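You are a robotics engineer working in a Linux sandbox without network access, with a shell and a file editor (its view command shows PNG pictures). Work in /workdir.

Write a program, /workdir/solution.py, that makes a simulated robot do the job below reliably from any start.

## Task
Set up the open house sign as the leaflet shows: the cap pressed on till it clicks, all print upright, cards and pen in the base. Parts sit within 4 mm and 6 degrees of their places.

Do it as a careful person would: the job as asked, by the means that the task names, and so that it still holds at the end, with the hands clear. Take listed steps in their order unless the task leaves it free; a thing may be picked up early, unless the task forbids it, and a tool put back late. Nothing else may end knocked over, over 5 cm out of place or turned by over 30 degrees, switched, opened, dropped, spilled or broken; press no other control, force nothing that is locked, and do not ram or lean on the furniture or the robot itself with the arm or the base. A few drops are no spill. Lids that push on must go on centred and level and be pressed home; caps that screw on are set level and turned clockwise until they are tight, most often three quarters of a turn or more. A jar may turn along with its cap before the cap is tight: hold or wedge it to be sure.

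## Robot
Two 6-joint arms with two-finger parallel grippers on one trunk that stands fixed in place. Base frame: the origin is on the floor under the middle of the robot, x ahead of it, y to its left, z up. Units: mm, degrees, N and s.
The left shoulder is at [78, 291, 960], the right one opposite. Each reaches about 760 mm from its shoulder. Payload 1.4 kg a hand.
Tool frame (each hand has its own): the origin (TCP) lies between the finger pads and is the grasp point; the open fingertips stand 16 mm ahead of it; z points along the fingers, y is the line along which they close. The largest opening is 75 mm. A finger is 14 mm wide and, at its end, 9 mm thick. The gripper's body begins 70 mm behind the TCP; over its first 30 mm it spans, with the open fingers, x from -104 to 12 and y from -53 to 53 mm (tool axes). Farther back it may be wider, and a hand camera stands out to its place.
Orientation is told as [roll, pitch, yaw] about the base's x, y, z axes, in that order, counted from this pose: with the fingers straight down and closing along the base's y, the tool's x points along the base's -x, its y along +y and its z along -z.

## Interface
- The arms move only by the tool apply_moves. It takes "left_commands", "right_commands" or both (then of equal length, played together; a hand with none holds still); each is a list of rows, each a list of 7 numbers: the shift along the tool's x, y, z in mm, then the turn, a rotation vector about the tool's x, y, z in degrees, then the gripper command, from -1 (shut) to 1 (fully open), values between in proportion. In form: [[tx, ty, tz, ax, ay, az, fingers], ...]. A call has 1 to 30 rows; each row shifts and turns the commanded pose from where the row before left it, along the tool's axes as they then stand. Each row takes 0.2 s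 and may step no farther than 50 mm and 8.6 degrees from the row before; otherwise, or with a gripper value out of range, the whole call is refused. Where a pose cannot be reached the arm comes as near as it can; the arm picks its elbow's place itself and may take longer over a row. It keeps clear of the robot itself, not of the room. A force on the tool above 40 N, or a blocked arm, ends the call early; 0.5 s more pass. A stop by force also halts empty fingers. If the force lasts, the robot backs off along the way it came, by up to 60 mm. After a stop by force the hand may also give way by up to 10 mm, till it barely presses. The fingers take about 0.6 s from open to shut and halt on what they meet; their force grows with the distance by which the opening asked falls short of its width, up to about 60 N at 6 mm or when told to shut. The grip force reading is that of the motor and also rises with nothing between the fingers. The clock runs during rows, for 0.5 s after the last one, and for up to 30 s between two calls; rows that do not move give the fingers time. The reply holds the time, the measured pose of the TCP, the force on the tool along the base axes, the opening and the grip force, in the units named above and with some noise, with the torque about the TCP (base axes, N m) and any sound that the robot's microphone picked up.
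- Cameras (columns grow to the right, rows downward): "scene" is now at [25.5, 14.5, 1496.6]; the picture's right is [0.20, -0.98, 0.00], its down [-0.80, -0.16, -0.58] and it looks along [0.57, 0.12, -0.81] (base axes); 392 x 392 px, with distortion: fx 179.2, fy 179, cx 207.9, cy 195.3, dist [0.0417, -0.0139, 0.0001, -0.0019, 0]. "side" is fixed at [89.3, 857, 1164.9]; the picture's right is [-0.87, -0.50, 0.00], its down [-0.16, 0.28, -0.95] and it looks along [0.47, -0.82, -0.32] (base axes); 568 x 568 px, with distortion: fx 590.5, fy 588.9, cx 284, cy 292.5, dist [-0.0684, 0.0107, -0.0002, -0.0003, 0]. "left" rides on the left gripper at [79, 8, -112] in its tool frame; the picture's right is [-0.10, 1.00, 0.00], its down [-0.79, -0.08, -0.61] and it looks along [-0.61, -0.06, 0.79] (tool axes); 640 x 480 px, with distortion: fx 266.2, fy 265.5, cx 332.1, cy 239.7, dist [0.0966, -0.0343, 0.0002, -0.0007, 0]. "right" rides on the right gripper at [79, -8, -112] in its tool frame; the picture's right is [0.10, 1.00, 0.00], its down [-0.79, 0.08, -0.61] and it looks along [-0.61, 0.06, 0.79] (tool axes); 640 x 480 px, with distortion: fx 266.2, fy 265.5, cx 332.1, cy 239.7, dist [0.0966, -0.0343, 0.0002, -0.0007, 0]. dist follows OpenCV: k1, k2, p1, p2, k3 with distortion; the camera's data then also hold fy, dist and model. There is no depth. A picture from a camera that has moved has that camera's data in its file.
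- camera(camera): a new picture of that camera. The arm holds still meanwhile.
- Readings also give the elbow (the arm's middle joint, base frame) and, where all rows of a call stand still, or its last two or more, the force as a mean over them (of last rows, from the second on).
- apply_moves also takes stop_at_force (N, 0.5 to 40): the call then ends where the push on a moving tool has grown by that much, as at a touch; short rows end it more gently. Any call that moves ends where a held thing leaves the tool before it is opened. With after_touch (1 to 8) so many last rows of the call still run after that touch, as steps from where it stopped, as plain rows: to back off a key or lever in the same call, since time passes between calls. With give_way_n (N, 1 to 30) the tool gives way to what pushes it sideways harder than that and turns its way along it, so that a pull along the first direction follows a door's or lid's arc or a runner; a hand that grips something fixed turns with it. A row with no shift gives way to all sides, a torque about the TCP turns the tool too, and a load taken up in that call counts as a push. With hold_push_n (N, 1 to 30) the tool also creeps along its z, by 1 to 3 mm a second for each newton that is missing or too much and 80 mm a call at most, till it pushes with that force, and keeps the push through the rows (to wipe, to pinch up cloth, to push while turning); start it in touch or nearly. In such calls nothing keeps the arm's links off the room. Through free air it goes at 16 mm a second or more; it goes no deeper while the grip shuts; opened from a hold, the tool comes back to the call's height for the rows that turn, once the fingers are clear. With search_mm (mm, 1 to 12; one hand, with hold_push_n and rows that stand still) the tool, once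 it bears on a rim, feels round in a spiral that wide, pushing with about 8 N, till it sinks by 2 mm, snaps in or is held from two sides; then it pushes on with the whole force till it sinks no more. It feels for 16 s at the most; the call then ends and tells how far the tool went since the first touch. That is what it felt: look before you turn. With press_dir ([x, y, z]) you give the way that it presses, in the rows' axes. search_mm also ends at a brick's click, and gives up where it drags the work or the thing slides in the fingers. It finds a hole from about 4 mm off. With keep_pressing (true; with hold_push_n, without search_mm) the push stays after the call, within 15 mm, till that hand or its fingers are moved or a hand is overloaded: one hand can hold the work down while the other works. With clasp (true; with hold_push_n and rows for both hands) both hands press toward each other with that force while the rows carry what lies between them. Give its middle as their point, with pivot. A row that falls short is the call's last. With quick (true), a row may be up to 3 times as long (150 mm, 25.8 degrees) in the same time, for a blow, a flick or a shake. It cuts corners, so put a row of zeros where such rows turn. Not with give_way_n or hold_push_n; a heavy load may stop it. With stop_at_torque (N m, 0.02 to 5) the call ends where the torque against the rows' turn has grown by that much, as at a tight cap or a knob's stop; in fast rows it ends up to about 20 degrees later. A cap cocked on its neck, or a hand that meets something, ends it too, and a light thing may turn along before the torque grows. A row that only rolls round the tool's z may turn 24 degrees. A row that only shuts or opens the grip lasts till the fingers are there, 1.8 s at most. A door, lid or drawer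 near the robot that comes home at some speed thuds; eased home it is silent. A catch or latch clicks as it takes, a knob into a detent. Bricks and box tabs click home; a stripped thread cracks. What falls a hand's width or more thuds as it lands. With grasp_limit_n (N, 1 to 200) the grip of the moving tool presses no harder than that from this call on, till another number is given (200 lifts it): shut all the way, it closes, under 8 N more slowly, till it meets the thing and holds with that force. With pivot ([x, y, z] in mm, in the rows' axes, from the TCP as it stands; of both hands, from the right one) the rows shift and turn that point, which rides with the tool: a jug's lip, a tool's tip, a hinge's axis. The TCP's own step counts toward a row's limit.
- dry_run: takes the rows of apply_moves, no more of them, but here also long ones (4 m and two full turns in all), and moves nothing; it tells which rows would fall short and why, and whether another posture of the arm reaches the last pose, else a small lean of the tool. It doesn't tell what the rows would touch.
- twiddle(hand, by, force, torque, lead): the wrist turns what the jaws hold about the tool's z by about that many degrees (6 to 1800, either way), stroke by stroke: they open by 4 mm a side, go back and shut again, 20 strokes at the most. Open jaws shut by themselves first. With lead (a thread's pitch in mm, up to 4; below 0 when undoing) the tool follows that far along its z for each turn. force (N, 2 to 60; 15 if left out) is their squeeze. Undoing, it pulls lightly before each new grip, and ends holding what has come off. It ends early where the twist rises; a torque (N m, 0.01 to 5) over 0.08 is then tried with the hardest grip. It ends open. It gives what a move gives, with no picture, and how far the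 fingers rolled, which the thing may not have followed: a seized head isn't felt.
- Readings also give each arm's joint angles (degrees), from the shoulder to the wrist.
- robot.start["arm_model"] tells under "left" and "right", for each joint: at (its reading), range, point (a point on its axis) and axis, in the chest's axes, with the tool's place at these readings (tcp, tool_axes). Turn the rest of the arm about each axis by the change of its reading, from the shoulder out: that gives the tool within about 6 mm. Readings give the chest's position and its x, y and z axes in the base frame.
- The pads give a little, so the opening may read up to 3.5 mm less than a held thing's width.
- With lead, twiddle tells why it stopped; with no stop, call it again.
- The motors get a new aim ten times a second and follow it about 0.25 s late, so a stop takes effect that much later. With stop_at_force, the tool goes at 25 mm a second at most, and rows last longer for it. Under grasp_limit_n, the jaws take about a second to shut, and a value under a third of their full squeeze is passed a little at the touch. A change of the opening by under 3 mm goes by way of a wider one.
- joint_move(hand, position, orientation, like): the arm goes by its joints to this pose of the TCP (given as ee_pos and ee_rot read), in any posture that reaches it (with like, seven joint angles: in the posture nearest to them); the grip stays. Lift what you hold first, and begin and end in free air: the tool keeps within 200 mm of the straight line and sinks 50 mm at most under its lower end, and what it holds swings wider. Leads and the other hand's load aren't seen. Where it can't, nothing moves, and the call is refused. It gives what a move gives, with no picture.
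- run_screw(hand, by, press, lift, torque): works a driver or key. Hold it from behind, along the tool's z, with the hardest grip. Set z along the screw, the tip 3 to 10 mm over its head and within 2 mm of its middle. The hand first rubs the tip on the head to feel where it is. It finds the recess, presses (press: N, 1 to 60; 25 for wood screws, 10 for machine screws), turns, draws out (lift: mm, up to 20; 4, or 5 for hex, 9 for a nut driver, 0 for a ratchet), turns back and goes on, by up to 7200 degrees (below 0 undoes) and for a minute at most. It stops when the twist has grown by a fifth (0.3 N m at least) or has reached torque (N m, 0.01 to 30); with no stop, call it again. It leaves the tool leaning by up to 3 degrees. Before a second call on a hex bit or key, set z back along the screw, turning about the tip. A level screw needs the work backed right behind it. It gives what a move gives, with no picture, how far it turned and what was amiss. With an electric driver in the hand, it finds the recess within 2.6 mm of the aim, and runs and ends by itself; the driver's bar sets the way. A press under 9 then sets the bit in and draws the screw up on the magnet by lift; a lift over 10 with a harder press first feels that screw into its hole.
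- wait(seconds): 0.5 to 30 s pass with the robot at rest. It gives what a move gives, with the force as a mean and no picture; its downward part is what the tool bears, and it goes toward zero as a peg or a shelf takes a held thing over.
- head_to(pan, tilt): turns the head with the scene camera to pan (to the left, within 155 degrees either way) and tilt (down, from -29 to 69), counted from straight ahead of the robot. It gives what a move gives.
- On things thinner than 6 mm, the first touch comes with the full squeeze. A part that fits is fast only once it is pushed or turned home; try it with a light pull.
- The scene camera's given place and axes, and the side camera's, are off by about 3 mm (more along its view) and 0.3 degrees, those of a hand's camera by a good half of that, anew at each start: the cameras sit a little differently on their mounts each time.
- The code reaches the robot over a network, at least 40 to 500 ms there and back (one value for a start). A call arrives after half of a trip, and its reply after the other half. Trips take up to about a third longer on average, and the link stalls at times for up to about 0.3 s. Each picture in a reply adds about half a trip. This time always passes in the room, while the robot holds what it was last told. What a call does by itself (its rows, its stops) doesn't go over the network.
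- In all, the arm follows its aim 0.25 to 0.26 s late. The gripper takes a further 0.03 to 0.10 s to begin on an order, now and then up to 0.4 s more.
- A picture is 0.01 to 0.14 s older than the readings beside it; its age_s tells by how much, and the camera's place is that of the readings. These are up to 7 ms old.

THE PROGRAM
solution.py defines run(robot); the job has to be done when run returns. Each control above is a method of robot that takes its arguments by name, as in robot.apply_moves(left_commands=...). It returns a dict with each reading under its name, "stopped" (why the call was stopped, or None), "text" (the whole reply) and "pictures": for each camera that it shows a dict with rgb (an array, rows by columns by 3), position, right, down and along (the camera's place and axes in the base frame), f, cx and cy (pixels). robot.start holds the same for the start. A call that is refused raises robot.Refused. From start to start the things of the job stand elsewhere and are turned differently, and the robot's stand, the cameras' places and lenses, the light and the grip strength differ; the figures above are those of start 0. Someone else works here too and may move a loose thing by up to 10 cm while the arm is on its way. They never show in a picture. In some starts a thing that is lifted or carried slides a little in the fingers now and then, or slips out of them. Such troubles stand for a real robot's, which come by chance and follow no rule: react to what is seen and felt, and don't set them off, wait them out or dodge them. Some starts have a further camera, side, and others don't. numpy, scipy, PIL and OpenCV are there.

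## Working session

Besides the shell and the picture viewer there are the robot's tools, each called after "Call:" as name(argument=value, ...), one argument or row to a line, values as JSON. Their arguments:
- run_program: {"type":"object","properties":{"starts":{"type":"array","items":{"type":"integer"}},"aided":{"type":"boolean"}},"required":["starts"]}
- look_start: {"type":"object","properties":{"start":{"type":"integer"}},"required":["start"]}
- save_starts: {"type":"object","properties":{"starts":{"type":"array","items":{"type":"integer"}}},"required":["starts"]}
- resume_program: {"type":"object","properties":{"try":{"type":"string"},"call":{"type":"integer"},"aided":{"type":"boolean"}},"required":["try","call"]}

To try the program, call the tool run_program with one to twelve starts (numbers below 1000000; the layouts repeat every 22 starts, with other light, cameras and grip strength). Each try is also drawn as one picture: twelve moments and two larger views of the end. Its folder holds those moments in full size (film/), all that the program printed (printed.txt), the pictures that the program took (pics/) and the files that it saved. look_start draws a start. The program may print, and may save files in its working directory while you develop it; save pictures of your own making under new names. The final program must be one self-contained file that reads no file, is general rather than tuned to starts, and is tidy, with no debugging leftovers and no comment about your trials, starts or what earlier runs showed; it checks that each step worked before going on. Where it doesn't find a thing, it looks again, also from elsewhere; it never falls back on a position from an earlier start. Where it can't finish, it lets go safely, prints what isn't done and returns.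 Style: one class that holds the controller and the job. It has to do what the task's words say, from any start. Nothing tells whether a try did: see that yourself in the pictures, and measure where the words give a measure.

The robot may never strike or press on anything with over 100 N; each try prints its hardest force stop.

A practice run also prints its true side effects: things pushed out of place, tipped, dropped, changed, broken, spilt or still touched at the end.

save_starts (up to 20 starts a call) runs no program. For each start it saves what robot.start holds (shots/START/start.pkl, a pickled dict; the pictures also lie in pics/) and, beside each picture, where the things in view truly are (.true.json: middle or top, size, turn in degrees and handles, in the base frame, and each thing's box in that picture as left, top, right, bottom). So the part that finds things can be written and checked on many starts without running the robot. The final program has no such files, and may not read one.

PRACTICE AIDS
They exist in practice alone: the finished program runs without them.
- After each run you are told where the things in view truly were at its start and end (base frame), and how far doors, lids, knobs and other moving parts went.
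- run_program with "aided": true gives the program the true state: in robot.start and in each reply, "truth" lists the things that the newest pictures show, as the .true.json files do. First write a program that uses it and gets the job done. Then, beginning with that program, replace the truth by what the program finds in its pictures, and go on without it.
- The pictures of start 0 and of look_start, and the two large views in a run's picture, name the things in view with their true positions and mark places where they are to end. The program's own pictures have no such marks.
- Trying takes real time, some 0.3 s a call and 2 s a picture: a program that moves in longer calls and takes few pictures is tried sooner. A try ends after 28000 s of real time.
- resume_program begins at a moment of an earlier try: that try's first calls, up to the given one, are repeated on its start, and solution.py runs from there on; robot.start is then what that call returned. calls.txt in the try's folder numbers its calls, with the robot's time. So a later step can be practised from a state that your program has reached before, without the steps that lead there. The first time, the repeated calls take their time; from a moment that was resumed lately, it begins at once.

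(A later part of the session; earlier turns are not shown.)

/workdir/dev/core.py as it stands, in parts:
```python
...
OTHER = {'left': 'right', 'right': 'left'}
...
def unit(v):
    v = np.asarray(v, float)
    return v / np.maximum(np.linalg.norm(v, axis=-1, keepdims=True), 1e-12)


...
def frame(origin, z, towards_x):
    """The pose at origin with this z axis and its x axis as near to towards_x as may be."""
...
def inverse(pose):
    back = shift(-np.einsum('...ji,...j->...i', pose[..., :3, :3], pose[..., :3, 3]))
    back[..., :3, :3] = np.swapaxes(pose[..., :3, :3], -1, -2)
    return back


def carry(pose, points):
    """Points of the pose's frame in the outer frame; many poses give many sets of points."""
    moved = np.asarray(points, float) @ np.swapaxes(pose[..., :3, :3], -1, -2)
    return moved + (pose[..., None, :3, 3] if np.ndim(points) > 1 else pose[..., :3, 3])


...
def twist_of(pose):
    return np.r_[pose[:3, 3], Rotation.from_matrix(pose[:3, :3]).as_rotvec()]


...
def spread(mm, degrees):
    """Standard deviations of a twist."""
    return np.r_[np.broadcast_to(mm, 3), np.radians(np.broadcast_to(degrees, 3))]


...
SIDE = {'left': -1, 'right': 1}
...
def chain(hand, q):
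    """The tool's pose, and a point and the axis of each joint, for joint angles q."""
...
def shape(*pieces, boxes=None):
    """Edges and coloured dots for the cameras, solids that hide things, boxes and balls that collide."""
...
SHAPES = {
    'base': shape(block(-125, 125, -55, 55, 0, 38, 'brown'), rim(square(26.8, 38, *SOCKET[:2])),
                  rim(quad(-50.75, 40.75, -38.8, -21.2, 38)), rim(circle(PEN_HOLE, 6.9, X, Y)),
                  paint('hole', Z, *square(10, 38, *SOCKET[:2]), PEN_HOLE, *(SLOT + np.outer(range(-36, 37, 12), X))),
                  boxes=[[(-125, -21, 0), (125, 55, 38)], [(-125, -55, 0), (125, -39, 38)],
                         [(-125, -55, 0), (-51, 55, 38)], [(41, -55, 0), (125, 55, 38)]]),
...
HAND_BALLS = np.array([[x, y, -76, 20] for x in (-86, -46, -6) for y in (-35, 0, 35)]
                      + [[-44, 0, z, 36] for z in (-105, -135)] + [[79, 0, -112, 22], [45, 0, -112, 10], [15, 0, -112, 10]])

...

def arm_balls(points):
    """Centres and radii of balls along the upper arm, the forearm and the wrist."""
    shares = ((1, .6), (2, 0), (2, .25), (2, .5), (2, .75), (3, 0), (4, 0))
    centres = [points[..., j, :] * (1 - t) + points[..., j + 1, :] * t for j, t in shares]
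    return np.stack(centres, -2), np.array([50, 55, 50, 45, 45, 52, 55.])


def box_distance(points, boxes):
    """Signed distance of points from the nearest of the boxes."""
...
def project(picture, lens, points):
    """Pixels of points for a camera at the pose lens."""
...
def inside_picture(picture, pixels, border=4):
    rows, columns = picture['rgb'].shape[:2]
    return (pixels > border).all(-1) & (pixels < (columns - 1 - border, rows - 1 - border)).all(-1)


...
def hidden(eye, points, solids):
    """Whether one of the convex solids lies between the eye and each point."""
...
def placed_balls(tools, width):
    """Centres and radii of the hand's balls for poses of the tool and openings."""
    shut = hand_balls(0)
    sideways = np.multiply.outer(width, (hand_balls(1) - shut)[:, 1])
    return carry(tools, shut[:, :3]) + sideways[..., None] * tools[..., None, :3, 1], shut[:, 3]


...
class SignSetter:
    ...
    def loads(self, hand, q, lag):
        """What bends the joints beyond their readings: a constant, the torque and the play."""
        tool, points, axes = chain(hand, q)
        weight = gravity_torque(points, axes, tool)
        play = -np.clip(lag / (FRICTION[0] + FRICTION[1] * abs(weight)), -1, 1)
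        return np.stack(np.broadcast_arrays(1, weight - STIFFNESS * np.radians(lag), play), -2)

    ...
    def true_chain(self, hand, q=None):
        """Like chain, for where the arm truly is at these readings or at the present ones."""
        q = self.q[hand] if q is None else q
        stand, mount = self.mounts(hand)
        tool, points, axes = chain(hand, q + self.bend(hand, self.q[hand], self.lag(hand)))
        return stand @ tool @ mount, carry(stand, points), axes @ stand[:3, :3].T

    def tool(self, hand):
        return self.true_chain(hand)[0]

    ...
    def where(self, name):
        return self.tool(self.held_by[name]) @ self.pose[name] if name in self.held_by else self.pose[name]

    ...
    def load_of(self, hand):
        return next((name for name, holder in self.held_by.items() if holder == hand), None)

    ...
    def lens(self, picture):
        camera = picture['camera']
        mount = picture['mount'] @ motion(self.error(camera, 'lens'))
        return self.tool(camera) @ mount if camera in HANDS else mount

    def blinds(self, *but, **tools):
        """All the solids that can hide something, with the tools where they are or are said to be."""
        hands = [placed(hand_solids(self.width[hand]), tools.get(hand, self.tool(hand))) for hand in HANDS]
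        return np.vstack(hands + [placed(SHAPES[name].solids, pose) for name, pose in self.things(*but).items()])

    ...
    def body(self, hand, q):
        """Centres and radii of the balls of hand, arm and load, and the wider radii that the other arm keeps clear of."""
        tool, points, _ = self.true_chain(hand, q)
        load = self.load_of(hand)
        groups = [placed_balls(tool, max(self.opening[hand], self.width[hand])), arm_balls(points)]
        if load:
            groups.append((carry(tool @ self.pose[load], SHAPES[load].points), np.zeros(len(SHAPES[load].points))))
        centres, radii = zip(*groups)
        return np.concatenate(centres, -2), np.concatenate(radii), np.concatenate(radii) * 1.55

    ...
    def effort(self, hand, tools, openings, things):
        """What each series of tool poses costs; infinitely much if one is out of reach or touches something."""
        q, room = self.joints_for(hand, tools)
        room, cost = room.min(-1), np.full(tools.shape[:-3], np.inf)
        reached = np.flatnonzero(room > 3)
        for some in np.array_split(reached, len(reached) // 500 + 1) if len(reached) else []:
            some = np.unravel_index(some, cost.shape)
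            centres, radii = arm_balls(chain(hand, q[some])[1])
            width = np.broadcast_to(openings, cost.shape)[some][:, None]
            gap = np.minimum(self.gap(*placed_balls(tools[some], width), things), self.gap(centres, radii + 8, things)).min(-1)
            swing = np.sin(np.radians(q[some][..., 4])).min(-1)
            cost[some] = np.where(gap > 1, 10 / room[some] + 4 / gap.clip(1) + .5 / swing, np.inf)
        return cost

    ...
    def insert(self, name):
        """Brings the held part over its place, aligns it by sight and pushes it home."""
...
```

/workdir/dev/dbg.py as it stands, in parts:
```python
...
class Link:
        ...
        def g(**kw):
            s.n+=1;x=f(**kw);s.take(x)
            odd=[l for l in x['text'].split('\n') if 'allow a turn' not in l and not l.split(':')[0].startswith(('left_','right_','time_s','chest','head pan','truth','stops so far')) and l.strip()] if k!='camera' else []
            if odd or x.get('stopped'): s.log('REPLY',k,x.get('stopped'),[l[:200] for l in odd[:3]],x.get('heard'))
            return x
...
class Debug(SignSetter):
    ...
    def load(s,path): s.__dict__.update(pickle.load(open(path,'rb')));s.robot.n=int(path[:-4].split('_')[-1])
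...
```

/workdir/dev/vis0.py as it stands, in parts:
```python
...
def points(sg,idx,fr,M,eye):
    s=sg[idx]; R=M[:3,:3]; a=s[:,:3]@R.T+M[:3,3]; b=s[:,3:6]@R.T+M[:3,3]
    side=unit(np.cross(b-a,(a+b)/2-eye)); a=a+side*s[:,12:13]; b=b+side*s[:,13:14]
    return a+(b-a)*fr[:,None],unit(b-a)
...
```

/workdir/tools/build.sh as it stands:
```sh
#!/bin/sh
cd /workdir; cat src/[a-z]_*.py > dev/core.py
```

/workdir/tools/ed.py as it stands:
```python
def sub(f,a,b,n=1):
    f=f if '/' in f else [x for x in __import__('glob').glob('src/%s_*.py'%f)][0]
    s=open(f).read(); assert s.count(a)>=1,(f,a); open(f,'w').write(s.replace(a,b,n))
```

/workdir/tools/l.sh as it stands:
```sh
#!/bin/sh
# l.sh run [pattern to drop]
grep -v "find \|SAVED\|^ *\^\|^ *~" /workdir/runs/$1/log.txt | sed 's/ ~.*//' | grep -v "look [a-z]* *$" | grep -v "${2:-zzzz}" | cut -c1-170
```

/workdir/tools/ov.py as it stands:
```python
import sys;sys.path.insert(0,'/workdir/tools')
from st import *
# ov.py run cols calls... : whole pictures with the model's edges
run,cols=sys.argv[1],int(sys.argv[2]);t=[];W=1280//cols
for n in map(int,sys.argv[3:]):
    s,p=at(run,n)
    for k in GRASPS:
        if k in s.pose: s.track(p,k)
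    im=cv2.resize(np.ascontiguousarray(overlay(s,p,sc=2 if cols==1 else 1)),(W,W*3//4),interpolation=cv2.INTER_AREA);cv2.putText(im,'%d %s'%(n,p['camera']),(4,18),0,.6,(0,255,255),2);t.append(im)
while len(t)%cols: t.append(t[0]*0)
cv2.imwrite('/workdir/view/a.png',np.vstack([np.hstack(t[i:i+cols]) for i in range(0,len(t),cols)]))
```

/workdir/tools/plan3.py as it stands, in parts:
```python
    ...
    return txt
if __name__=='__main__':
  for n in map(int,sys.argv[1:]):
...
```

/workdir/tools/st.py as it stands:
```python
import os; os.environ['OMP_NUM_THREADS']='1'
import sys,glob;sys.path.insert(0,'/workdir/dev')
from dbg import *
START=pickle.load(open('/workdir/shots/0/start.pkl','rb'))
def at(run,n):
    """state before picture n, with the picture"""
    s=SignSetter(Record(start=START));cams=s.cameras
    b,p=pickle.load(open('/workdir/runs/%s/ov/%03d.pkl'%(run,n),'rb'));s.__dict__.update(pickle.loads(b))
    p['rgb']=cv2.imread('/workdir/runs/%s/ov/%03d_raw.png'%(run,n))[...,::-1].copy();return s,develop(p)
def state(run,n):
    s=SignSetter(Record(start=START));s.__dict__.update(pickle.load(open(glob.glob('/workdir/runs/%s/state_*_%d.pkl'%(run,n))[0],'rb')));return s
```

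View /workdir/runs/027_start119/film.png

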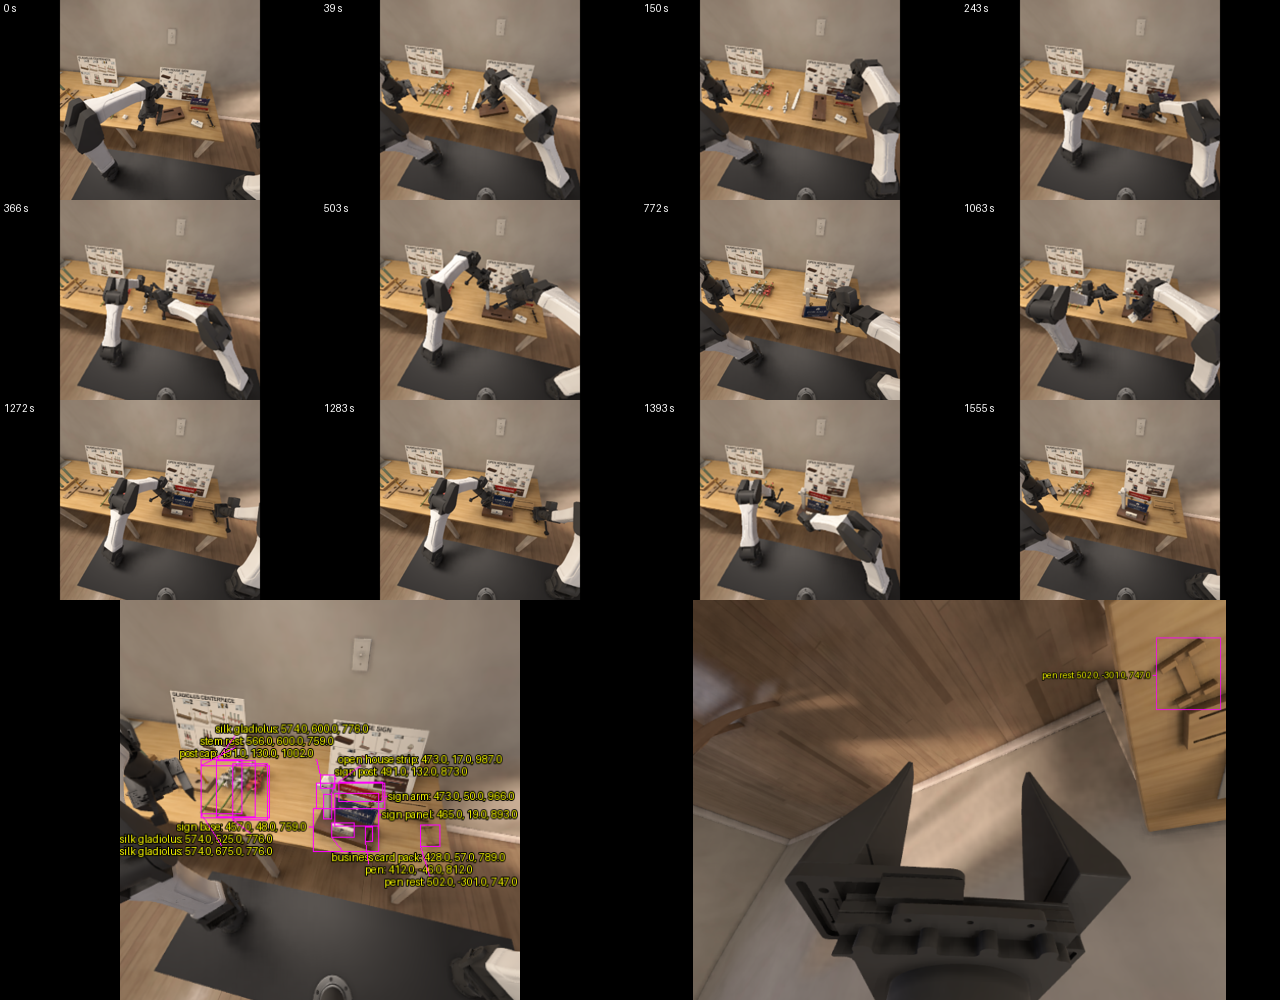

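```bash
cd /workdir; grep -a "" runs/027_start119/log.txt | awk -F'[][]' '$2<=25' | cut -c1-210; sh tools/l.sh 027_start119 | awk -F'[][]' '$2>=359 && $2<=510' | cut -c1-150
```

```text
[6] look left  ~ 
[8] look left  ~ 
[10] look left  ~ 
[12] look left  ~ 
[15] look right  ~ 
[17] look right  ~ 
[19] look right  ~ 
[21] look right  ~ 
[21] find base 0.53(499,46,110) 0.27(499,46,-69) 0.04(279,468,90) 0.03(271,467,-91) 0.02(514,-26,-30) 0.01(202,-107,-10)
[21] find base 0.52(497,50,110) 0.21(496,50,-69) 0.07(452,-35,19) 0.03(492,102,77) 0.01(494,102,-101) 0.01(455,-23,-167)
[21] find base 0.45(498,52,110) 0.23(498,51,-69) 0.06(430,101,20) 0.05(428,100,-158) 0.04(725,-172,-61) 0.02(442,124,-17)
[21] find base 0.41(500,45,110) 0.18(499,44,-70) 0.06(532,144,-155) 0.02(533,148,26) 0.01(499,52,144) 0.01(498,51,-34)
[21] tracked left 0.53 0.52 0.45 0.41
[21] tracked b 0.97 0.99 1.00 0.93
[21] find base 0.28(539,54,104) 0.10(538,54,-74) 0.05(561,-31,105) 0.02(569,-35,-75) 0.01(545,51,73) 0.01(546,39,143)
[21] find base 0.40(524,65,106) 0.09(524,68,-73) 0.04(613,17,-163) 0.04(614,17,15) 0.02(534,53,-31) 0.01(540,53,148)
[21] find base 0.51(497,67,107) 0.08(496,65,-73) 0.01(510,-15,-79) 0.01(481,70,74) 0.01(490,72,137) 0.00(488,70,-43)
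[21] find base 0.58(498,58,106) 0.23(498,58,-73) 0.10(579,14,-165) 0.06(579,15,14) 0.04(516,-17,-74) 0.01(512,57,67)
[21] tracked right 0.58 0.51 0.40 0.28
[21] tracked b 0.99 0.97 0.94 0.95
[23] look scene  ~ bas 1.00
[23] find panel 0.44(659,-210,-91) 0.08(640,-205,-120) 0.07(664,-159,-78) 0.06(677,-257,-70) 0.05(662,-177,-118) 0.04(684,-274,-3)
[23] tracked panel 1.00 0.00 0.00 0.00 0.00 0.86 0.00 0.00 0.00
[23] find leaflet 0.57(785,-22,-92) 0.17(803,-140,-90) 0.13(888,790,-90) 0.04(297,759,-62) 0.01(572,-569,-114) 0.00(537,-738,-111)
[23] tracked leaflet 1.00 1.00 1.00 0.00 0.00 0.00 1.00 0.00 0.95
[23] find post 0.40(592,228,-90) 0.16(805,796,0) 0.15(543,312,-78) 0.13(587,229,89) 0.12(536,229,89) 0.08(645,228,-90)
[23] tracked post 0.84 0.82 0.79 0.00 0.00 0.73 0.61 0.71 0.73
[23] find arm 0.47(539,310,11) 0.15(375,289,-169) 0.12(537,321,-169) 0.11(794,899,-92) 0.07(818,880,88) 0.05(464,302,-168)
[23] tracked arm 0.93 0.88 0.91 0.97 0.00 0.80 0.79 0.76 0.78
[23] find cards 0.63(462,-185,-108) 0.56(462,-184,71) 0.20(628,620,-173) 0.15(628,620,6) 0.14(620,709,-179) 0.09(619,709,-1)
[23] tracked cards 0.96 0.00 0.00 0.00 0.84 0.80 0.72 0.00 0.89
[23] find strip 0.17(603,-210,-90) 0.09(604,-255,-89) 0.00(647,-235,-124) 0.00(689,556,-133) 0.00(659,-174,-150) 0.00(639,-191,-12)
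[25] look right  ~ bas 0.93 pan 0.68 car 0.62
[25] find strip 0.29(601,-211,-89) 0.13(602,-183,-90) 0.04(670,-221,-13) 0.00(673,-268,-169) 0.00(665,-195,-170) 0.00(643,-233,-125)
[25] tracked strip 0.88 0.00 0.00 0.00 0.88 0.83 0.00 0.00 0.00 0.95
[25] find pen 0.34(551,-287,103) 0.34(497,-299,-76) 0.22(514,-297,103) 0.17(534,-291,-75) 0.14(582,-280,102) 0.11(442,-312,-76)
[25] tracked pen 0.69 0.00 0.00 0.00 0.89 0.84 0.00 0.00 0.00 0.69
[25] find cap 0.69(436,432,-105) 0.69(436,432,-15) 0.69(436,432,74) 0.68(436,432,164) 0.18(436,431,112) 0.14(435,432,-137)
[25] tracked cap 0.93 0.88 0.85 0.86 0.00 0.00 0.00 0.00 0.84 0.00
[25] FOUND bas[-5.  2.  0.] pos[-6.  3. -0.] arm[-5.  2. -0.] cap[-7.  2. -0.] pan[-4.  2.  1.] str[-5.  2. -3.] car[-4.  1. -0.] pen[48. 13. -0.] [[[580.0, 500.0, 740.0], [708.0, 596.0, 828.0]], [[580.0, 588.0
[25] SAVED found
[25] PLACE [501.1  55. ] 112 inf -> [534.7   5.6] -175 65 -> [467.8  35.3] -88 44
[25] TAKE base left 9
[359] look left strip 0.72[-4.7  2.2 -0.1]
[359] inserted strip TRUE [ 4. -1. -3.] yaw 0 tilt 2 [ 0.  -0.8  0.  -0.3 -0.2  0.2]
[359] DONE strip real 1014 sim 977
[359] TAKE cards right 19
[364] look right cards 0.92[-4.4  2.4 -0.2]
[366] look right cards 0.88[-4.2  4.1 -0.6]
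[368] look right cards 0.90[-3.9  4.  -0.6]
[379] settle right 11 miss [-1.  -0.9  1.1 -0.  -0.6 -0.2]
[381] grip right 0 -> 49.6 52.3
[383] look right cards 0.89[-3.4  3.7  0.5]
[383] in hand [ 1.  -1.3 -2.1 -0.9  3.1 -1.1] width 49.6 lag [-0.1 -1.8 -1.8  1.6  0.6 -1.1]
[383] route right True None 0.0s
[391] look right cards 0.91[-6.2  3.  -0.1]
[391] TAKE cards left 22
[395] look left cards 0.99[-3.2  0.5  1. ]
[396] look right cards 0.90[-5.5  3.1  0.6]
[398] look left cards 0.90[-3.3 -1.1  1.1]
[399] look right cards 0.77[-4.1  0.7  1.5]
[401] look left cards 0.86[-3.5 -0.1  1.6]
[402] settle left 1 miss [ 0.   0.2  0.2 -0.   0.1 -0. ]
[403] grip left 0 -> 15.1 53.1
[404] grip right 75.0 -> 75.0 0.1
[406] look left cards 0.99[-3.7 -0.9  2. ]
[406] in hand [ 0.3 -0.5 -0.7 -0.5 -1.1 -0.2] width 15.1 lag [ 0.4  1.3 -0.5 -1.8  1.1  1.2]
[406] INSERT cards
[406] route left True None 4.0s
[408] route left True None 5.2s
[413] look left cards 1.00[-5.6  0.1 -0.1]
[414] watch right from [-97.5 -89.3 179.7] doubt 1.09
[415] look right base 0.73[-5.2  2.8 -0.7] cards 0.86[-5.3  3.3 -1.1]
[415]    offset 22.3 [-1.1 -7.9  0. ] [ 3.2 -1.  -0.6] doubt 0.73
[418] watch right from [-161.4  -81.   130.5] doubt 0.81
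[419] look right base 0.82[-3.6  1.5 -1.1] cards 0.86[-4.4  2.6 -1.3]
[419]    offset 12.0 [0.7 0.3 0. ] [ 5.3 -0.5 -0.2] doubt 0.69
[423] watch right from [  -2.5 -191.    90.2] doubt 0.83
[424] look right base 0.67[-4.2  2.  -1.4] cards 0.93[-4.5  2.7 -1. ]
[424]    offset 10.3 [ 1.1 -0.3  0. ] [ 4.4 -0.   0.3] doubt 0.56
[426] look left base 0.69[-4.3  2.   0.2] cards 0.93[-5.   0.4  0.1]
[426]    offset 8.5 [ 4.5 -3.   0. ] [ 3.6 -0.4 -0.1] doubt 1.44
[427] look right base 0.69[-4.2  1.3 -0.4] cards 0.64[-4.8  0.4 -0.2]
[427]    offset 8.6 [ 3.8 -3.2  0. ] [ 3.9 -0.1 -0.3] doubt 0.44
[439] settle left 12 miss [-1.8  0.9 -0.  -1.2 -0.  -0.2]
[440] look left base 0.74[-5.2  1.6 -0.5] cards 0.93[-5.2  1.4 -0.4]
[440]    offset 7.9 [ 2.2 -0.9  0. ] [4.2 0.3 0.3] doubt 0.97
[441] look right base 0.66[-5.   1.4 -1. ] cards 0.69[-5.1  0.4 -0.7]
[441]    offset 8.2 [ 1.9 -0.9  0. ] [3.9 0.1 0.3] doubt 0.36
[453] settle left 12 miss [-1.5  0.1  0.1 -1.2  0.1 -0.6]
[454] look left base 0.82[-4.8  1.7 -0.4] cards 1.00[-5.   0.8 -0.5]
[454]    offset 7.7 [ 1.9 -0.4  0. ] [4.4 0.1 0.7] doubt 0.95
[455] look right base 0.60[-4.8  1.6 -0.6] cards 0.62[-5.1  0.9 -0.6]
[455]    offset 8.0 [ 1.6 -0.3  0. ] [ 3.9 -0.1  0.7] doubt 0.33
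[462] settle left 7 miss [-0.4 -0.1  0.  -1.2  0.4 -0.5]
[463] push cards F -1 along 4.6 [-0.9  1.   0. ] [ 3.6 -0.7  0.2] lag [-0.1  1.9  0.   0.   0.8 -0.3]
[464] push cards F -1 along 2.3 [-1.   1.4  0. ] [ 3.6 -0.7 -0. ] lag [-0.1  2.2  0.   0.2 -1.5  0. ]
[465] push cards F 0 along 2.1 [-0.6  1.1  0. ] [ 3.5 -0.8 -0.1] lag [-0.1  2.2  0.   0.2  0.2  1.5]
[466] push cards F 2 along 5.0 [-0.8  3.3  0. ] [ 0.9 -0.3  0. ] lag [-0.  -0.8  1.9  1.8 -0.4 -0.1]
[467] push cards F 4 along 3.8 [-1.6  2.3  0. ] [ 0.8 -0.2 -0.1] lag [ 0.1 -0.3  2.2  2.9  1.3  0.1]
[468] look left base 0.71[-6.9 -1.5 -2.6] cards 0.96[-5.5  1.3 -0.9]
[468]    offset 3.3 [-3.8  2.5  0. ] [ 0.9  0.  -0.2] doubt 1.14
[469] look right base 0.70[-5.4  2.4 -0.7] cards 0.65[-5.3  1.6 -0.7]
[469]    offset -0.4 [-0.   0.9  0. ] [ 4.2 -0.  -0.1] doubt 0.86
[470] grip left 32.0 -> 32.1 0.6
[472] look left cards 1.00[-3.   1.2  0. ]
[473] look right cards 0.73[-4.3  1.4 -0.2]
[473] inserted cards TRUE [-1. 12. 22.] yaw 0 tilt 23 [-0.1 -1.   1.9 -7.5 -0.1 -0.2]
[473] DONE cards real 1479 sim 1258
[473] TAKE pen right 18
[477] look right pen 0.53[46.3 13.3  0.3]
[479] look right pen 0.61[34.1  9.5  0.1]
[482] look right pen 0.69[16.   5.1  1.9]
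[485] look right pen 0.79[16.3  6.5  2.1]
[487] settle right 2 miss [ 0.6  0.6 -0.2  0.   0.4  0.1]
[488] grip right 0 -> 10.1 52.9
[491] look right pen 0.00[17.   7.1  3.1]
[491] in hand [-0.8  0.   0.5  0.  -1.8  0. ] width 10.1 lag [-0.3 -1.2 -2.   1.7 -1.  -1. ]
[491] INSERT pen
[491] route right True None 0.0s
[493] route right True 3 2.7s
[498] tracked base 0.93 0.95
[498] SETBACK pen the base has been moved ['work', 'bring', 'bring', 'insert', 'insert', 'carry_to', 'travel', 'look', 'look', 'follow_base']
[499] grip left 43.9 -> 43.9 0.0
[500] look right pen 0.00[ -2.9  13.  -15.2]
[502] watch left from [-51.1 416.7  98.4] doubt 3.21
[503] look left pen 0.68[ -3.5  12.8 -14.1]
[504] look right base 0.00[-4.5  2.5  0.1]
[506] watch left from [ -1.8 333.2  41.5] doubt 2.68
[507] look left base 0.89[-4.4  3.5  0.1]
[508] look right pen 0.00[ -3.5  13.3 -14. ]
```

```bash
cd /workdir; python3 tools/ov.py 027_start119 3 415 424 426 455 468 469 472 473 477; ls runs/027_start119/film
```

```text
00_0s.png
01_39s.png
02_150s.png
03_243s.png
04_366s.png
05_503s.png
06_772s.png
07_1063s.png
08_1272s.png
09_1283s.png
10_1393s.png
11_1555s.png
```

View /workdir/view/a.png

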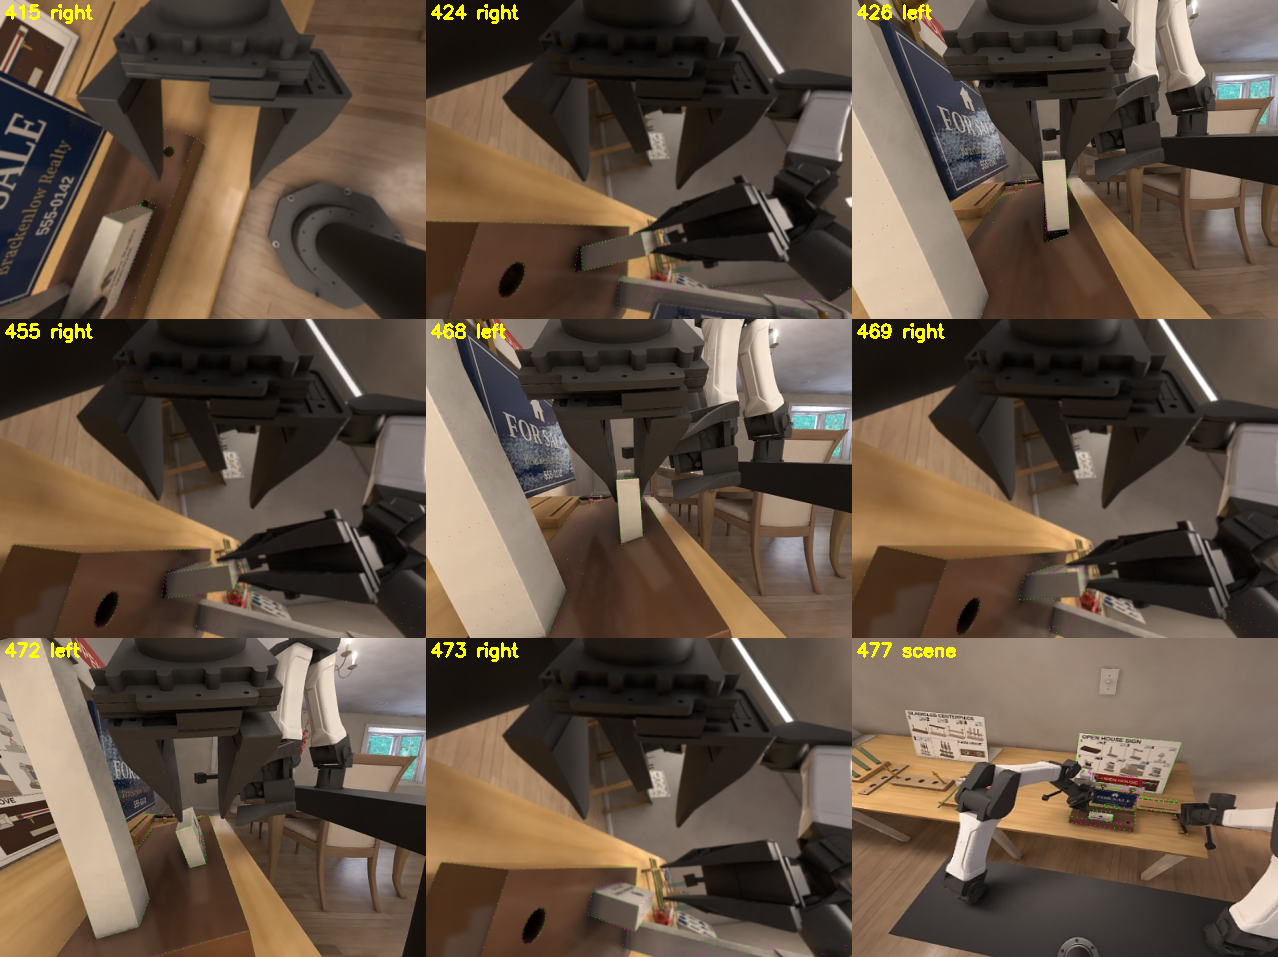

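```bash
cd /workdir; cat > /tmp/a.py <<'EOT'
import sys;sys.path.insert(0,'/workdir/tools')
from st import *
for n in (413,415,419,424,426,440,455,468,469,472,473,479):
    try: s,p=at('027_start119',n)
    except Exception as e: continue
    B=s.pose['base'];T=inverse(B)@s.tool('left')
    c,r,_=s.body('left',s.q['left'])
    print(n,'base',B[:3,3],np.degrees(twist_of(B)[3:]),'cards',(inverse(B)@s.where('cards'))[:3,3],'q',s.q['left'],'tool',T[:3,3],T[:3,2],{k:round(float((box_distance(carry(inverse(s.pose[k]),c),SHAPES[k].boxes)-r).min()),1) for k in ('post','arm','panel','strip','cap')})
    print('    ',{k:np.round(s.state[s.slot['left',k]]/(spread(1,1)),1).tolist() for k in ('stand','tool')},np.round(s.state[s.slot['right','stand']]/spread(1,1),1))
EOT
python3 /tmp/a.py; grep -a "look" runs/027_start119/log.txt | awk -F'[][]' '$2>=410 && $2<=498' | cut -c1-190
```

```text
413 base [468.   11.6 741.3] [ -0.6  -0.3 -90.4] cards [ -2.8 -37.2  57.5] q [ 25.   27.  111.8   9.9  50.5 -60. ] tool [-33.5 -44.5 101.2] [ 0.7  0.1 -0.7] {'post': 8.8, 'arm': 5.9, 'panel': 13.6, 'strip': 28.9, 'cap': 24.0}
     {'stand': [-5.6, -0.0, 0.5, -0.0, -0.7, 0.1], 'tool': [0.7, -0.4, 0.1, -0.1, -0.2, 0.0]} [ 9.   4.  -3.2 -0.2 -0.3 -0. ]
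415 base [466.7  11.1 743.2] [ -2.4   2.2 -90. ] cards [ -5.4 -38.5  54.5] q [ 24.9  27.  111.6  10.2  50.6 -60. ] tool [-35.8 -47.5  97.4] [ 0.7  0.1 -0.7] {'post': 17.3, 'arm': 6.7, 'panel': 14.3, 'strip': 29.8, 'cap': 25.6}
     {'stand': [-5.6, 0.0, 0.5, -0.0, -0.7, 0.1], 'tool': [0.7, -0.5, 0.1, -0.1, -0.2, 0.0]} [ 9.   4.  -3.2 -0.2 -0.3 -0. ]
419 base [466.7  13.8 742.4] [ -2.8   2.5 -89.6] cards [ -4.  -25.2  49.4] q [ 24.5  31.  105.8  14.1  50.3 -59.4] tool [-30.7 -34.3  93.6] [ 0.7  0.1 -0.7] {'post': 1.8, 'arm': -11.5, 'panel': -0.9, 'strip': 13.5, 'cap': 7.3}
     {'stand': [-5.6, 0.0, 0.5, -0.0, -0.7, 0.1], 'tool': [0.7, -0.4, 0.1, -0.1, -0.2, 0.0]} [ 9.   4.  -3.2 -0.2 -0.3 -0. ]
424 base [469.   12.6 746. ] [ -5.6   5.9 -89.3] cards [ -4.2 -27.5  48.9] q [ 23.6  34.1  98.3  22.8  48.5 -59.1] tool [-32.  -36.3  93. ] [ 0.7  0.1 -0.7] {'post': -6.7, 'arm': -16.7, 'panel': -10.7, 'strip': -0.2, 'cap': -7.2}
     {'stand': [-5.5, -0.0, 0.4, -0.0, -0.7, 0.1], 'tool': [0.7, -0.4, 0.0, -0.1, -0.2, 0.0]} [ 8.9  4.  -3.2 -0.2 -0.3 -0. ]
426 base [469.  13. 750.] [ -9.    9.2 -89.4] cards [ -2.7 -29.5  46.1] q [ 22.8  37.2  91.6  30.2  46.4 -59.9] tool [-30.4 -38.6  90.5] [ 0.7  0.1 -0.7] {'post': -15.6, 'arm': -19.9, 'panel': -21.8, 'strip': -10.8, 'cap': -21.3}
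     {'stand': [-5.6, 0.0, 0.5, -0.0, -0.7, 0.1], 'tool': [0.7, -0.4, 0.0, -0.1, -0.2, 0.0]} [ 8.9  4.  -3.2 -0.2 -0.3 -0. ]
440 base [469.8  12.4 754.3] [-12.1  12.2 -89.2] cards [ -3.2 -30.9  41.1] q [ 22.5  37.7  90.8  30.8  46.8 -59.4] tool [-32.8 -41.6  83.6] [ 0.7  0.2 -0.7] {'post': -16.0, 'arm': -19.7, 'panel': -20.3, 'strip': -10.8, 'cap': -20.6}
     {'stand': [-5.6, -0.0, 0.4, -0.0, -0.7, 0.1], 'tool': [0.7, -0.4, 0.0, -0.1, -0.2, 0.0]} [ 8.9  4.1 -3.  -0.2 -0.3 -0. ]
455 base [469.8  12.6 755.4] [-13.2  12.9 -89.2] cards [ -3.1 -30.4  39.7] q [ 22.4  37.8  90.6  30.9  46.6 -59.1] tool [-32.6 -42.   81.9] [ 0.7  0.2 -0.7] {'post': -17.1, 'arm': -21.4, 'panel': -18.5, 'strip': -10.9, 'cap': -21.0}
     {'stand': [-5.6, 0.0, 0.4, -0.0, -0.7, 0.1], 'tool': [0.7, -0.4, 0.0, -0.1, -0.1, 0.0]} [ 8.9  4.1 -2.9 -0.2 -0.3 -0. ]
468 base [469.9  12.6 755.1] [-12.7  12.7 -89.3] cards [ -6.6 -27.7  35.8] q [ 21.5  41.5  85.3  36.8  44.8 -61.1] tool [-36.3 -36.3  78.6] [ 0.7  0.1 -0.7] {'post': -25.4, 'arm': -27.8, 'panel': -14.3, 'strip': -3.3, 'cap': -26.5}
     {'stand': [-5.6, 0.0, 0.4, -0.0, -0.7, 0.1], 'tool': [0.7, -0.4, 0.0, -0.1, -0.1, 0.0]} [ 8.9  4.1 -2.9 -0.2 -0.3 -0. ]
469 base [469.8   9.5 755.2] [-12.7  12.8 -89.4] cards [ -8.8 -27.5  35.3] q [ 21.5  41.5  85.3  36.8  44.8 -61.1] tool [-39.7 -36.3  78.4] [ 0.7  0.1 -0.7] {'post': -25.3, 'arm': -27.4, 'panel': -14.3, 'strip': -3.1, 'cap': -23.7}
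     {'stand': [-5.6, 0.0, 0.4, -0.0, -0.7, 0.2], 'tool': [0.8, -0.4, 0.1, -0.1, -0.1, 0.0]} [ 8.9  4.1 -2.9 -0.2 -0.3 -0. ]
472 base [470.3  13.4 757.4] [-15.4  15.1 -89.1] cards [ -5.  -30.   23.5] q [ 17.5  38.7  84.   46.4  44.7 -66.3] tool [-71.4 -51.2  92.1] [ 0.7  0.2 -0.7] {'post': -21.8, 'arm': -19.5, 'panel': 1.0, 'strip': -6.6, 'cap': -5.1}
     {'stand': [-5.6, 0.0, 0.4, -0.0, -0.7, 0.2], 'tool': [0.8, -0.4, 0.1, -0.1, -0.1, 0.0]} [ 8.9  4.1 -2.9 -0.2 -0.3 -0. ]
473 base [470.1  14.6 755.4] [-12.7  12.9 -89.4] cards [ -3.5 -30.   24.6] q [ 17.5  38.7  84.   46.4  44.7 -66.3] tool [-70.6 -46.3  96.6] [ 0.7  0.1 -0.7] {'post': 17.5, 'arm': 3.9, 'panel': 19.7, 'strip': 20.3, 'cap': 13.5}
     {'stand': [-5.4, 0.2, 0.4, -0.0, -0.7, 0.2], 'tool': [0.8, -0.4, 0.0, -0.1, -0.1, 0.0]} [ 8.9  4.2 -2.9 -0.2 -0.3 -0. ]
479 base [469.6  13.5 754.5] [-12.2  12.4 -89.3] cards [ -5.1 -31.   25.4] q [ 17.3  38.5  83.7  47.2  44.5 -66.4] tool [-74.3 -46.1 100.8] [ 0.7  0.1 -0.7] {'post': 17.7, 'arm': 1.7, 'panel': 15.6, 'strip': 15.9, 'cap': 11.3}
     {'stand': [-5.2, 0.2, 0.4, -0.0, -0.7, 0.2], 'tool': [0.8, -0.4, 0.1, -0.1, -0.1, 0.0]} [ 9.1  4.2 -3.  -0.2 -0.3 -0. ]
[411] look left  ~ bas 0.92 pan 1.00 car 0.85
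[413] look left cards 1.00[-5.6  0.1 -0.1] ~ bas 0.80 pos 0.93 pan 0.67 pen 0.75
[415] look right base 0.73[-5.2  2.8 -0.7] cards 0.86[-5.3  3.3 -1.1] ~ pan 0.80
[419] look right base 0.82[-3.6  1.5 -1.1] cards 0.86[-4.4  2.6 -1.3] ~ arm 0.51 pan 0.54
[424] look right base 0.67[-4.2  2.  -1.4] cards 0.93[-4.5  2.7 -1. ] ~ pos 0.41 pan 0.46
[426] look left base 0.69[-4.3  2.   0.2] cards 0.93[-5.   0.4  0.1] ~ pos 0.33 pen 0.54
[427] look right base 0.69[-4.2  1.3 -0.4] cards 0.64[-4.8  0.4 -0.2] ~ pan 0.26
[440] look left base 0.74[-5.2  1.6 -0.5] cards 0.93[-5.2  1.4 -0.4] ~ pos 0.28
[441] look right base 0.66[-5.   1.4 -1. ] cards 0.69[-5.1  0.4 -0.7] ~ pan 0.36
[454] look left base 0.82[-4.8  1.7 -0.4] cards 1.00[-5.   0.8 -0.5] ~ pos 0.28
[455] look right base 0.60[-4.8  1.6 -0.6] cards 0.62[-5.1  0.9 -0.6] ~ pan 0.25
[468] look left base 0.71[-6.9 -1.5 -2.6] cards 0.96[-5.5  1.3 -0.9] ~ pos 0.46
[469] look right base 0.70[-5.4  2.4 -0.7] cards 0.65[-5.3  1.6 -0.7] ~ pan 0.40
[472] look left cards 1.00[-3.   1.2  0. ] ~ bas 0.78 pos 0.93 pan 0.67
[473] look right cards 0.73[-4.3  1.4 -0.2] ~ bas 0.60 pos 0.84
[477] look right pen 0.53[46.3 13.3  0.3] ~ bas 0.50 pan 0.84
[479] look right pen 0.61[34.1  9.5  0.1] ~ bas 0.48 pan 0.93
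[482] look right pen 0.69[16.   5.1  1.9] ~ bas 0.53 pan 0.67
[485] look right pen 0.79[16.3  6.5  2.1] ~ bas 0.45
[491] look right pen 0.00[17.   7.1  3.1] ~ bas 0.58 pan 0.90
[496] look right  ~ arm 0.17
[498] SETBACK pen the base has been moved ['work', 'bring', 'bring', 'insert', 'insert', 'carry_to', 'travel', 'look', 'look', 'follow_base']
```

View /workdir/runs/027_start119/film/08_1272s.png

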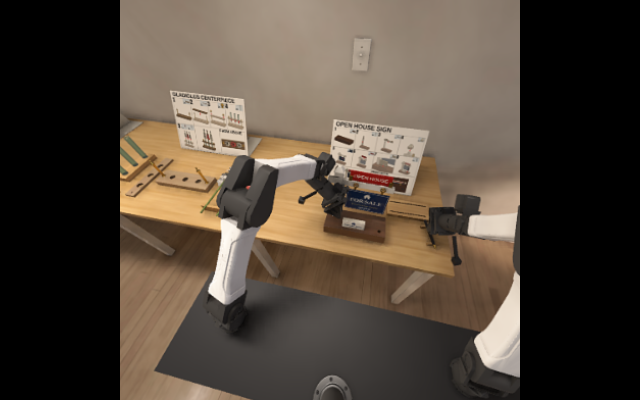

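```bash
cd /workdir; cat > tools/balls.py <<'EOT'
import sys;sys.path.insert(0,'/workdir/tools')
from st import *
def draw(s,p,hand):
    im=p['rgb'][...,::-1].copy();im=cv2.convertScaleAbs(255*(im/255.)**.6);L=s.lens(p);tool,pts,_=s.true_chain(hand)
    c1,r1=placed_balls(tool,s.width[hand]);c2,r2=arm_balls(pts);C=np.vstack([c1,c2]);R=np.r_[r1,r2];m=np.zeros(im.shape[:2],np.uint8)
    for c,r in zip(C,R):
        v=c-L[:3,3];d=np.linalg.norm(v)
        if v@L[:3,2]<r+5: continue
        F=frame(c-v/d*r*r/d,v,X+.1*Y);a=np.arange(24)*np.pi/12;ring=carry(F,np.c_[np.cos(a),np.sin(a),0*a]*r*np.sqrt(1-r*r/d/d))
        cv2.fillPoly(m,[np.int32(project(p,L,ring).clip(-2000,2000))],1)
    e=m-cv2.erode(m,np.ones((3,3)));im[e>0]=(0,255,0)
    return im[::-1,::-1].copy() if p['camera']!='scene' else im
if __name__=='__main__':
    good=[]
    for run in sys.argv[1:]:
        for f in sorted(glob.glob('/workdir/runs/%s/ov/*.pkl'%run))[10::2]:
            n=int(f.split('/')[-1][:-4]);b,p=pickle.load(open(f,'rb'))
            if p['camera']=='scene': continue
            s=SignSetter(Record(start=START));s.__dict__.update(pickle.loads(b));h=OTHER[p['camera']];p['rgb']=np.zeros((480,640,3))
            tool,pts,_=s.true_chain(h);L=s.lens(p);u=project(p,L,pts[[3,4]]);d=np.linalg.norm(pts[4]-L[:3,3])
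            if inside_picture(p,u,30).all() and (pts[4]-L[:3,3])@L[:3,2]>100 and d<420 and not hidden(L[:3,3],pts[[3,4]],s.blinds(*s.pose)[(0 if p['camera']=='left' else 5):][:5]).any():
                v=carry(inverse(tool),L[:3,3])-carry(inverse(tool),pts[4]);good.append((run,n,h,d,unit(v)))
    pick=[min(good,key=lambda g:g[3])]
    while len(pick)<min(9,len(good)): pick.append(min(good,key=lambda g:max(g[4]@q[4] for q in pick)+g[3]/1500))
    T=[]
    for run,n,h,d,v in pick:
        s,p=at(run,n);im=draw(s,p,h);tool,pts,_=s.true_chain(h);u=(639,479)-project(p,s.lens(p),pts[4]*.7+tool[:3,3]*.3);k=d/300
        M=np.array([[k*1.5,0,213-u[0]*k*1.5],[0,k*1.5,213-u[1]*k*1.5]]);im=cv2.warpAffine(im,M,(426,426),flags=cv2.INTER_CUBIC)
        cv2.putText(im,'%s %d %s %s'%(run[-3:],n,h,v.round(1)),(4,16),0,.5,(0,255,255),1);T.append(im)
    while len(T)%3:T.append(T[0]*0)
    cv2.imwrite('/workdir/view/a.png',np.vstack([np.hstack(T[i:i+3]) for i in range(0,len(T),3)]))
EOT
python3 tools/balls.py 027_start119 027_start115 026_start9 025_start6
cat > /tmp/a.py <<'EOT'
import sys;sys.path.insert(0,'/workdir/tools')
from st import *
for n in (413,415,419,472,479):
    s,p=at('027_start119',n);c,r,_=s.body('left',s.q['left']);T=s.tool('left')
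    for k in ('arm','cap','post'):
        d=box_distance(carry(inverse(s.pose[k]),c),SHAPES[k].boxes)-r;i=d.argmin();P=carry(inverse(T)@s.pose[k],SHAPES[k].corners);j=np.linalg.norm(P-carry(inverse(T),c[i]),axis=1).argmin()
        print(n,k,'%.1f'%d[i],'ball',carry(inverse(T),c[i]),r[i],'corner',P[j])
EOT
python3 /tmp/a.py
```

```text
413 arm 5.9 ball [-86.  35. -76.] 20.0 corner [-90.7  60.2 -70.6]
413 cap 24.0 ball [ -45.1    0.8 -166.2] 55.0 corner [ -52.    75.  -139.9]
413 post 8.8 ball [ -6.  35. -76.] 20.0 corner [-39.8  70.5 -91.2]
415 arm 6.7 ball [-86.  35. -76.] 20.0 corner [-90.6  61.1 -70.4]
415 cap 25.6 ball [ -45.     1.1 -166.4] 55.0 corner [ -51.5   76.7 -139.2]
415 post 17.3 ball [ -6.  35. -76.] 20.0 corner [-36.1  81.4 -92.7]
419 arm -11.5 ball [-86.  35. -76.] 20.0 corner [-86.3  42.4 -71.5]
419 cap 7.3 ball [ -45.1    1.  -166.3] 55.0 corner [ -55.2   59.6 -147.6]
419 post 1.8 ball [ -6.  35. -76.] 20.0 corner [ -40.4   65.6 -101.3]
472 arm -19.5 ball [-86.  35. -76.] 20.0 corner [-84.9  39.1 -77. ]
472 cap -5.1 ball [-86.  35. -76.] 20.0 corner [-97.3  47.9 -87.8]
472 post -21.8 ball [-46.  35. -76.] 20.0 corner [-45.   36.1 -78.1]
479 arm 1.7 ball [-46.  35. -76.] 20.0 corner [-41.   56.3 -88.4]
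479 cap 11.3 ball [-86.  35. -76.] 20.0 corner [-92.6  59.2 -94.8]
479 post 17.7 ball [-46.  35. -76.] 20.0 corner [-40.9  73.1 -79.8]
```

View /workdir/view/a.png

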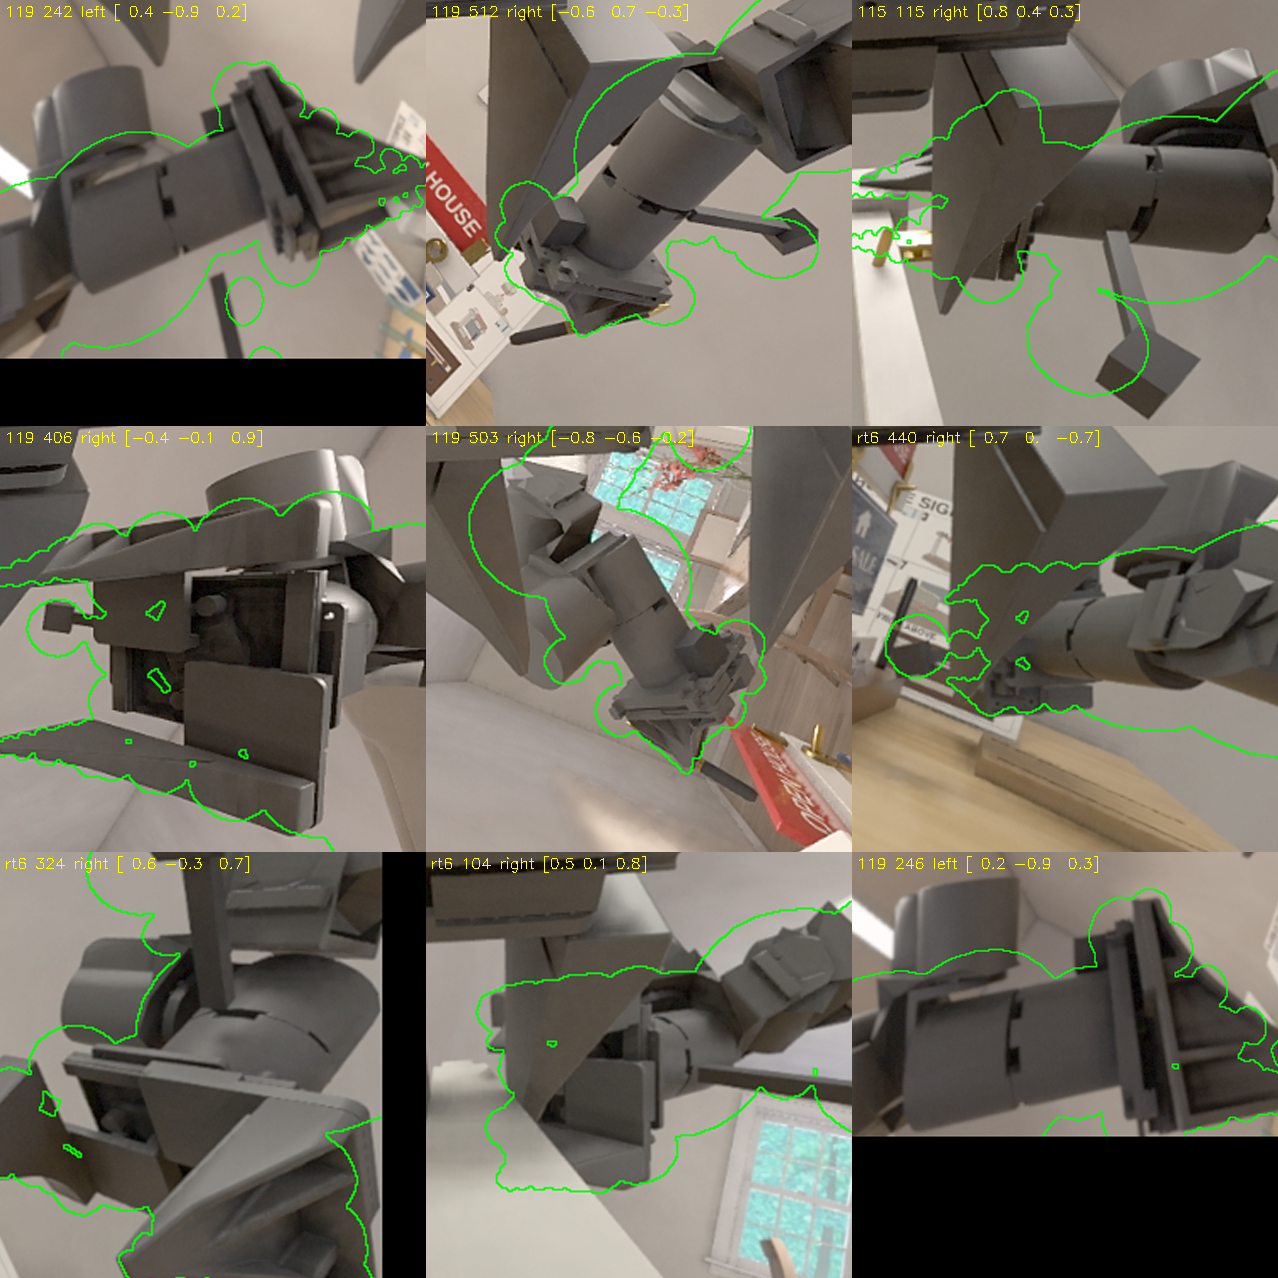

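```bash
cd /workdir; cat > /tmp/e.py <<'EOT'
import sys;sys.path.insert(0,'/workdir/tools')
from ed import sub
sub('b','''def arm_balls(points):
    """Centres and radii of balls along the upper arm, the forearm and the wrist."""
    shares = ((1, .6), (2, 0), (2, .25), (2, .5), (2, .75), (3, 0), (4, 0))
    centres = [points[..., j, :] * (1 - t) + points[..., j + 1, :] * t for j, t in shares]
    return np.stack(centres, -2), np.array([50, 55, 50, 45, 45, 52, 55.])
''','''def arm_balls(hand, points, axes):
    """Centres and radii of balls along the upper arm, the forearm and the wrist, and for the motor beside the wrist."""
    shares = ((1, .6), (2, 0), (2, .25), (2, .5), (2, .75), (3, 0), (4, 0))
    centres = [points[..., j, :] * (1 - t) + points[..., j + 1, :] * t for j, t in shares]
    motor = points[..., 4, :] - 66 * SIDE[hand] * axes[..., 4, :]
    return np.stack(centres + [motor], -2), np.array([50, 55, 50, 45, 45, 50, 43, 43.])
''')
sub('b',"[[79, 0, -112, 22], [45, 0, -112, 10], [15, 0, -112, 10]]","[[85, 0, -122, 26], [48, 0, -120, 12], [15, 0, -120, 12]]")
sub('e',"""        tool, points, _ = self.true_chain(hand, q)
        load = self.load_of(hand)""","""        tool, points, axes = self.true_chain(hand, q)
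        load = self.load_of(hand)""")
sub('e',"arm_balls(points)]","arm_balls(hand, points, axes)]")
sub('f',"arm_balls(chain(hand, q[some])[1])","arm_balls(hand, *chain(hand, q[some])[1:])")
sub('tools/balls.py',"tool,pts,_=s.true_chain(hand)","tool,pts,ax=s.true_chain(hand)")
sub('tools/balls.py',"arm_balls(pts)","arm_balls(hand,pts,ax)")
EOT
python3 /tmp/e.py; sh tools/build.sh; python3 tools/balls.py 027_start119 027_start115 026_start9 025_start6 025_start0
```

```text
(no output)
```

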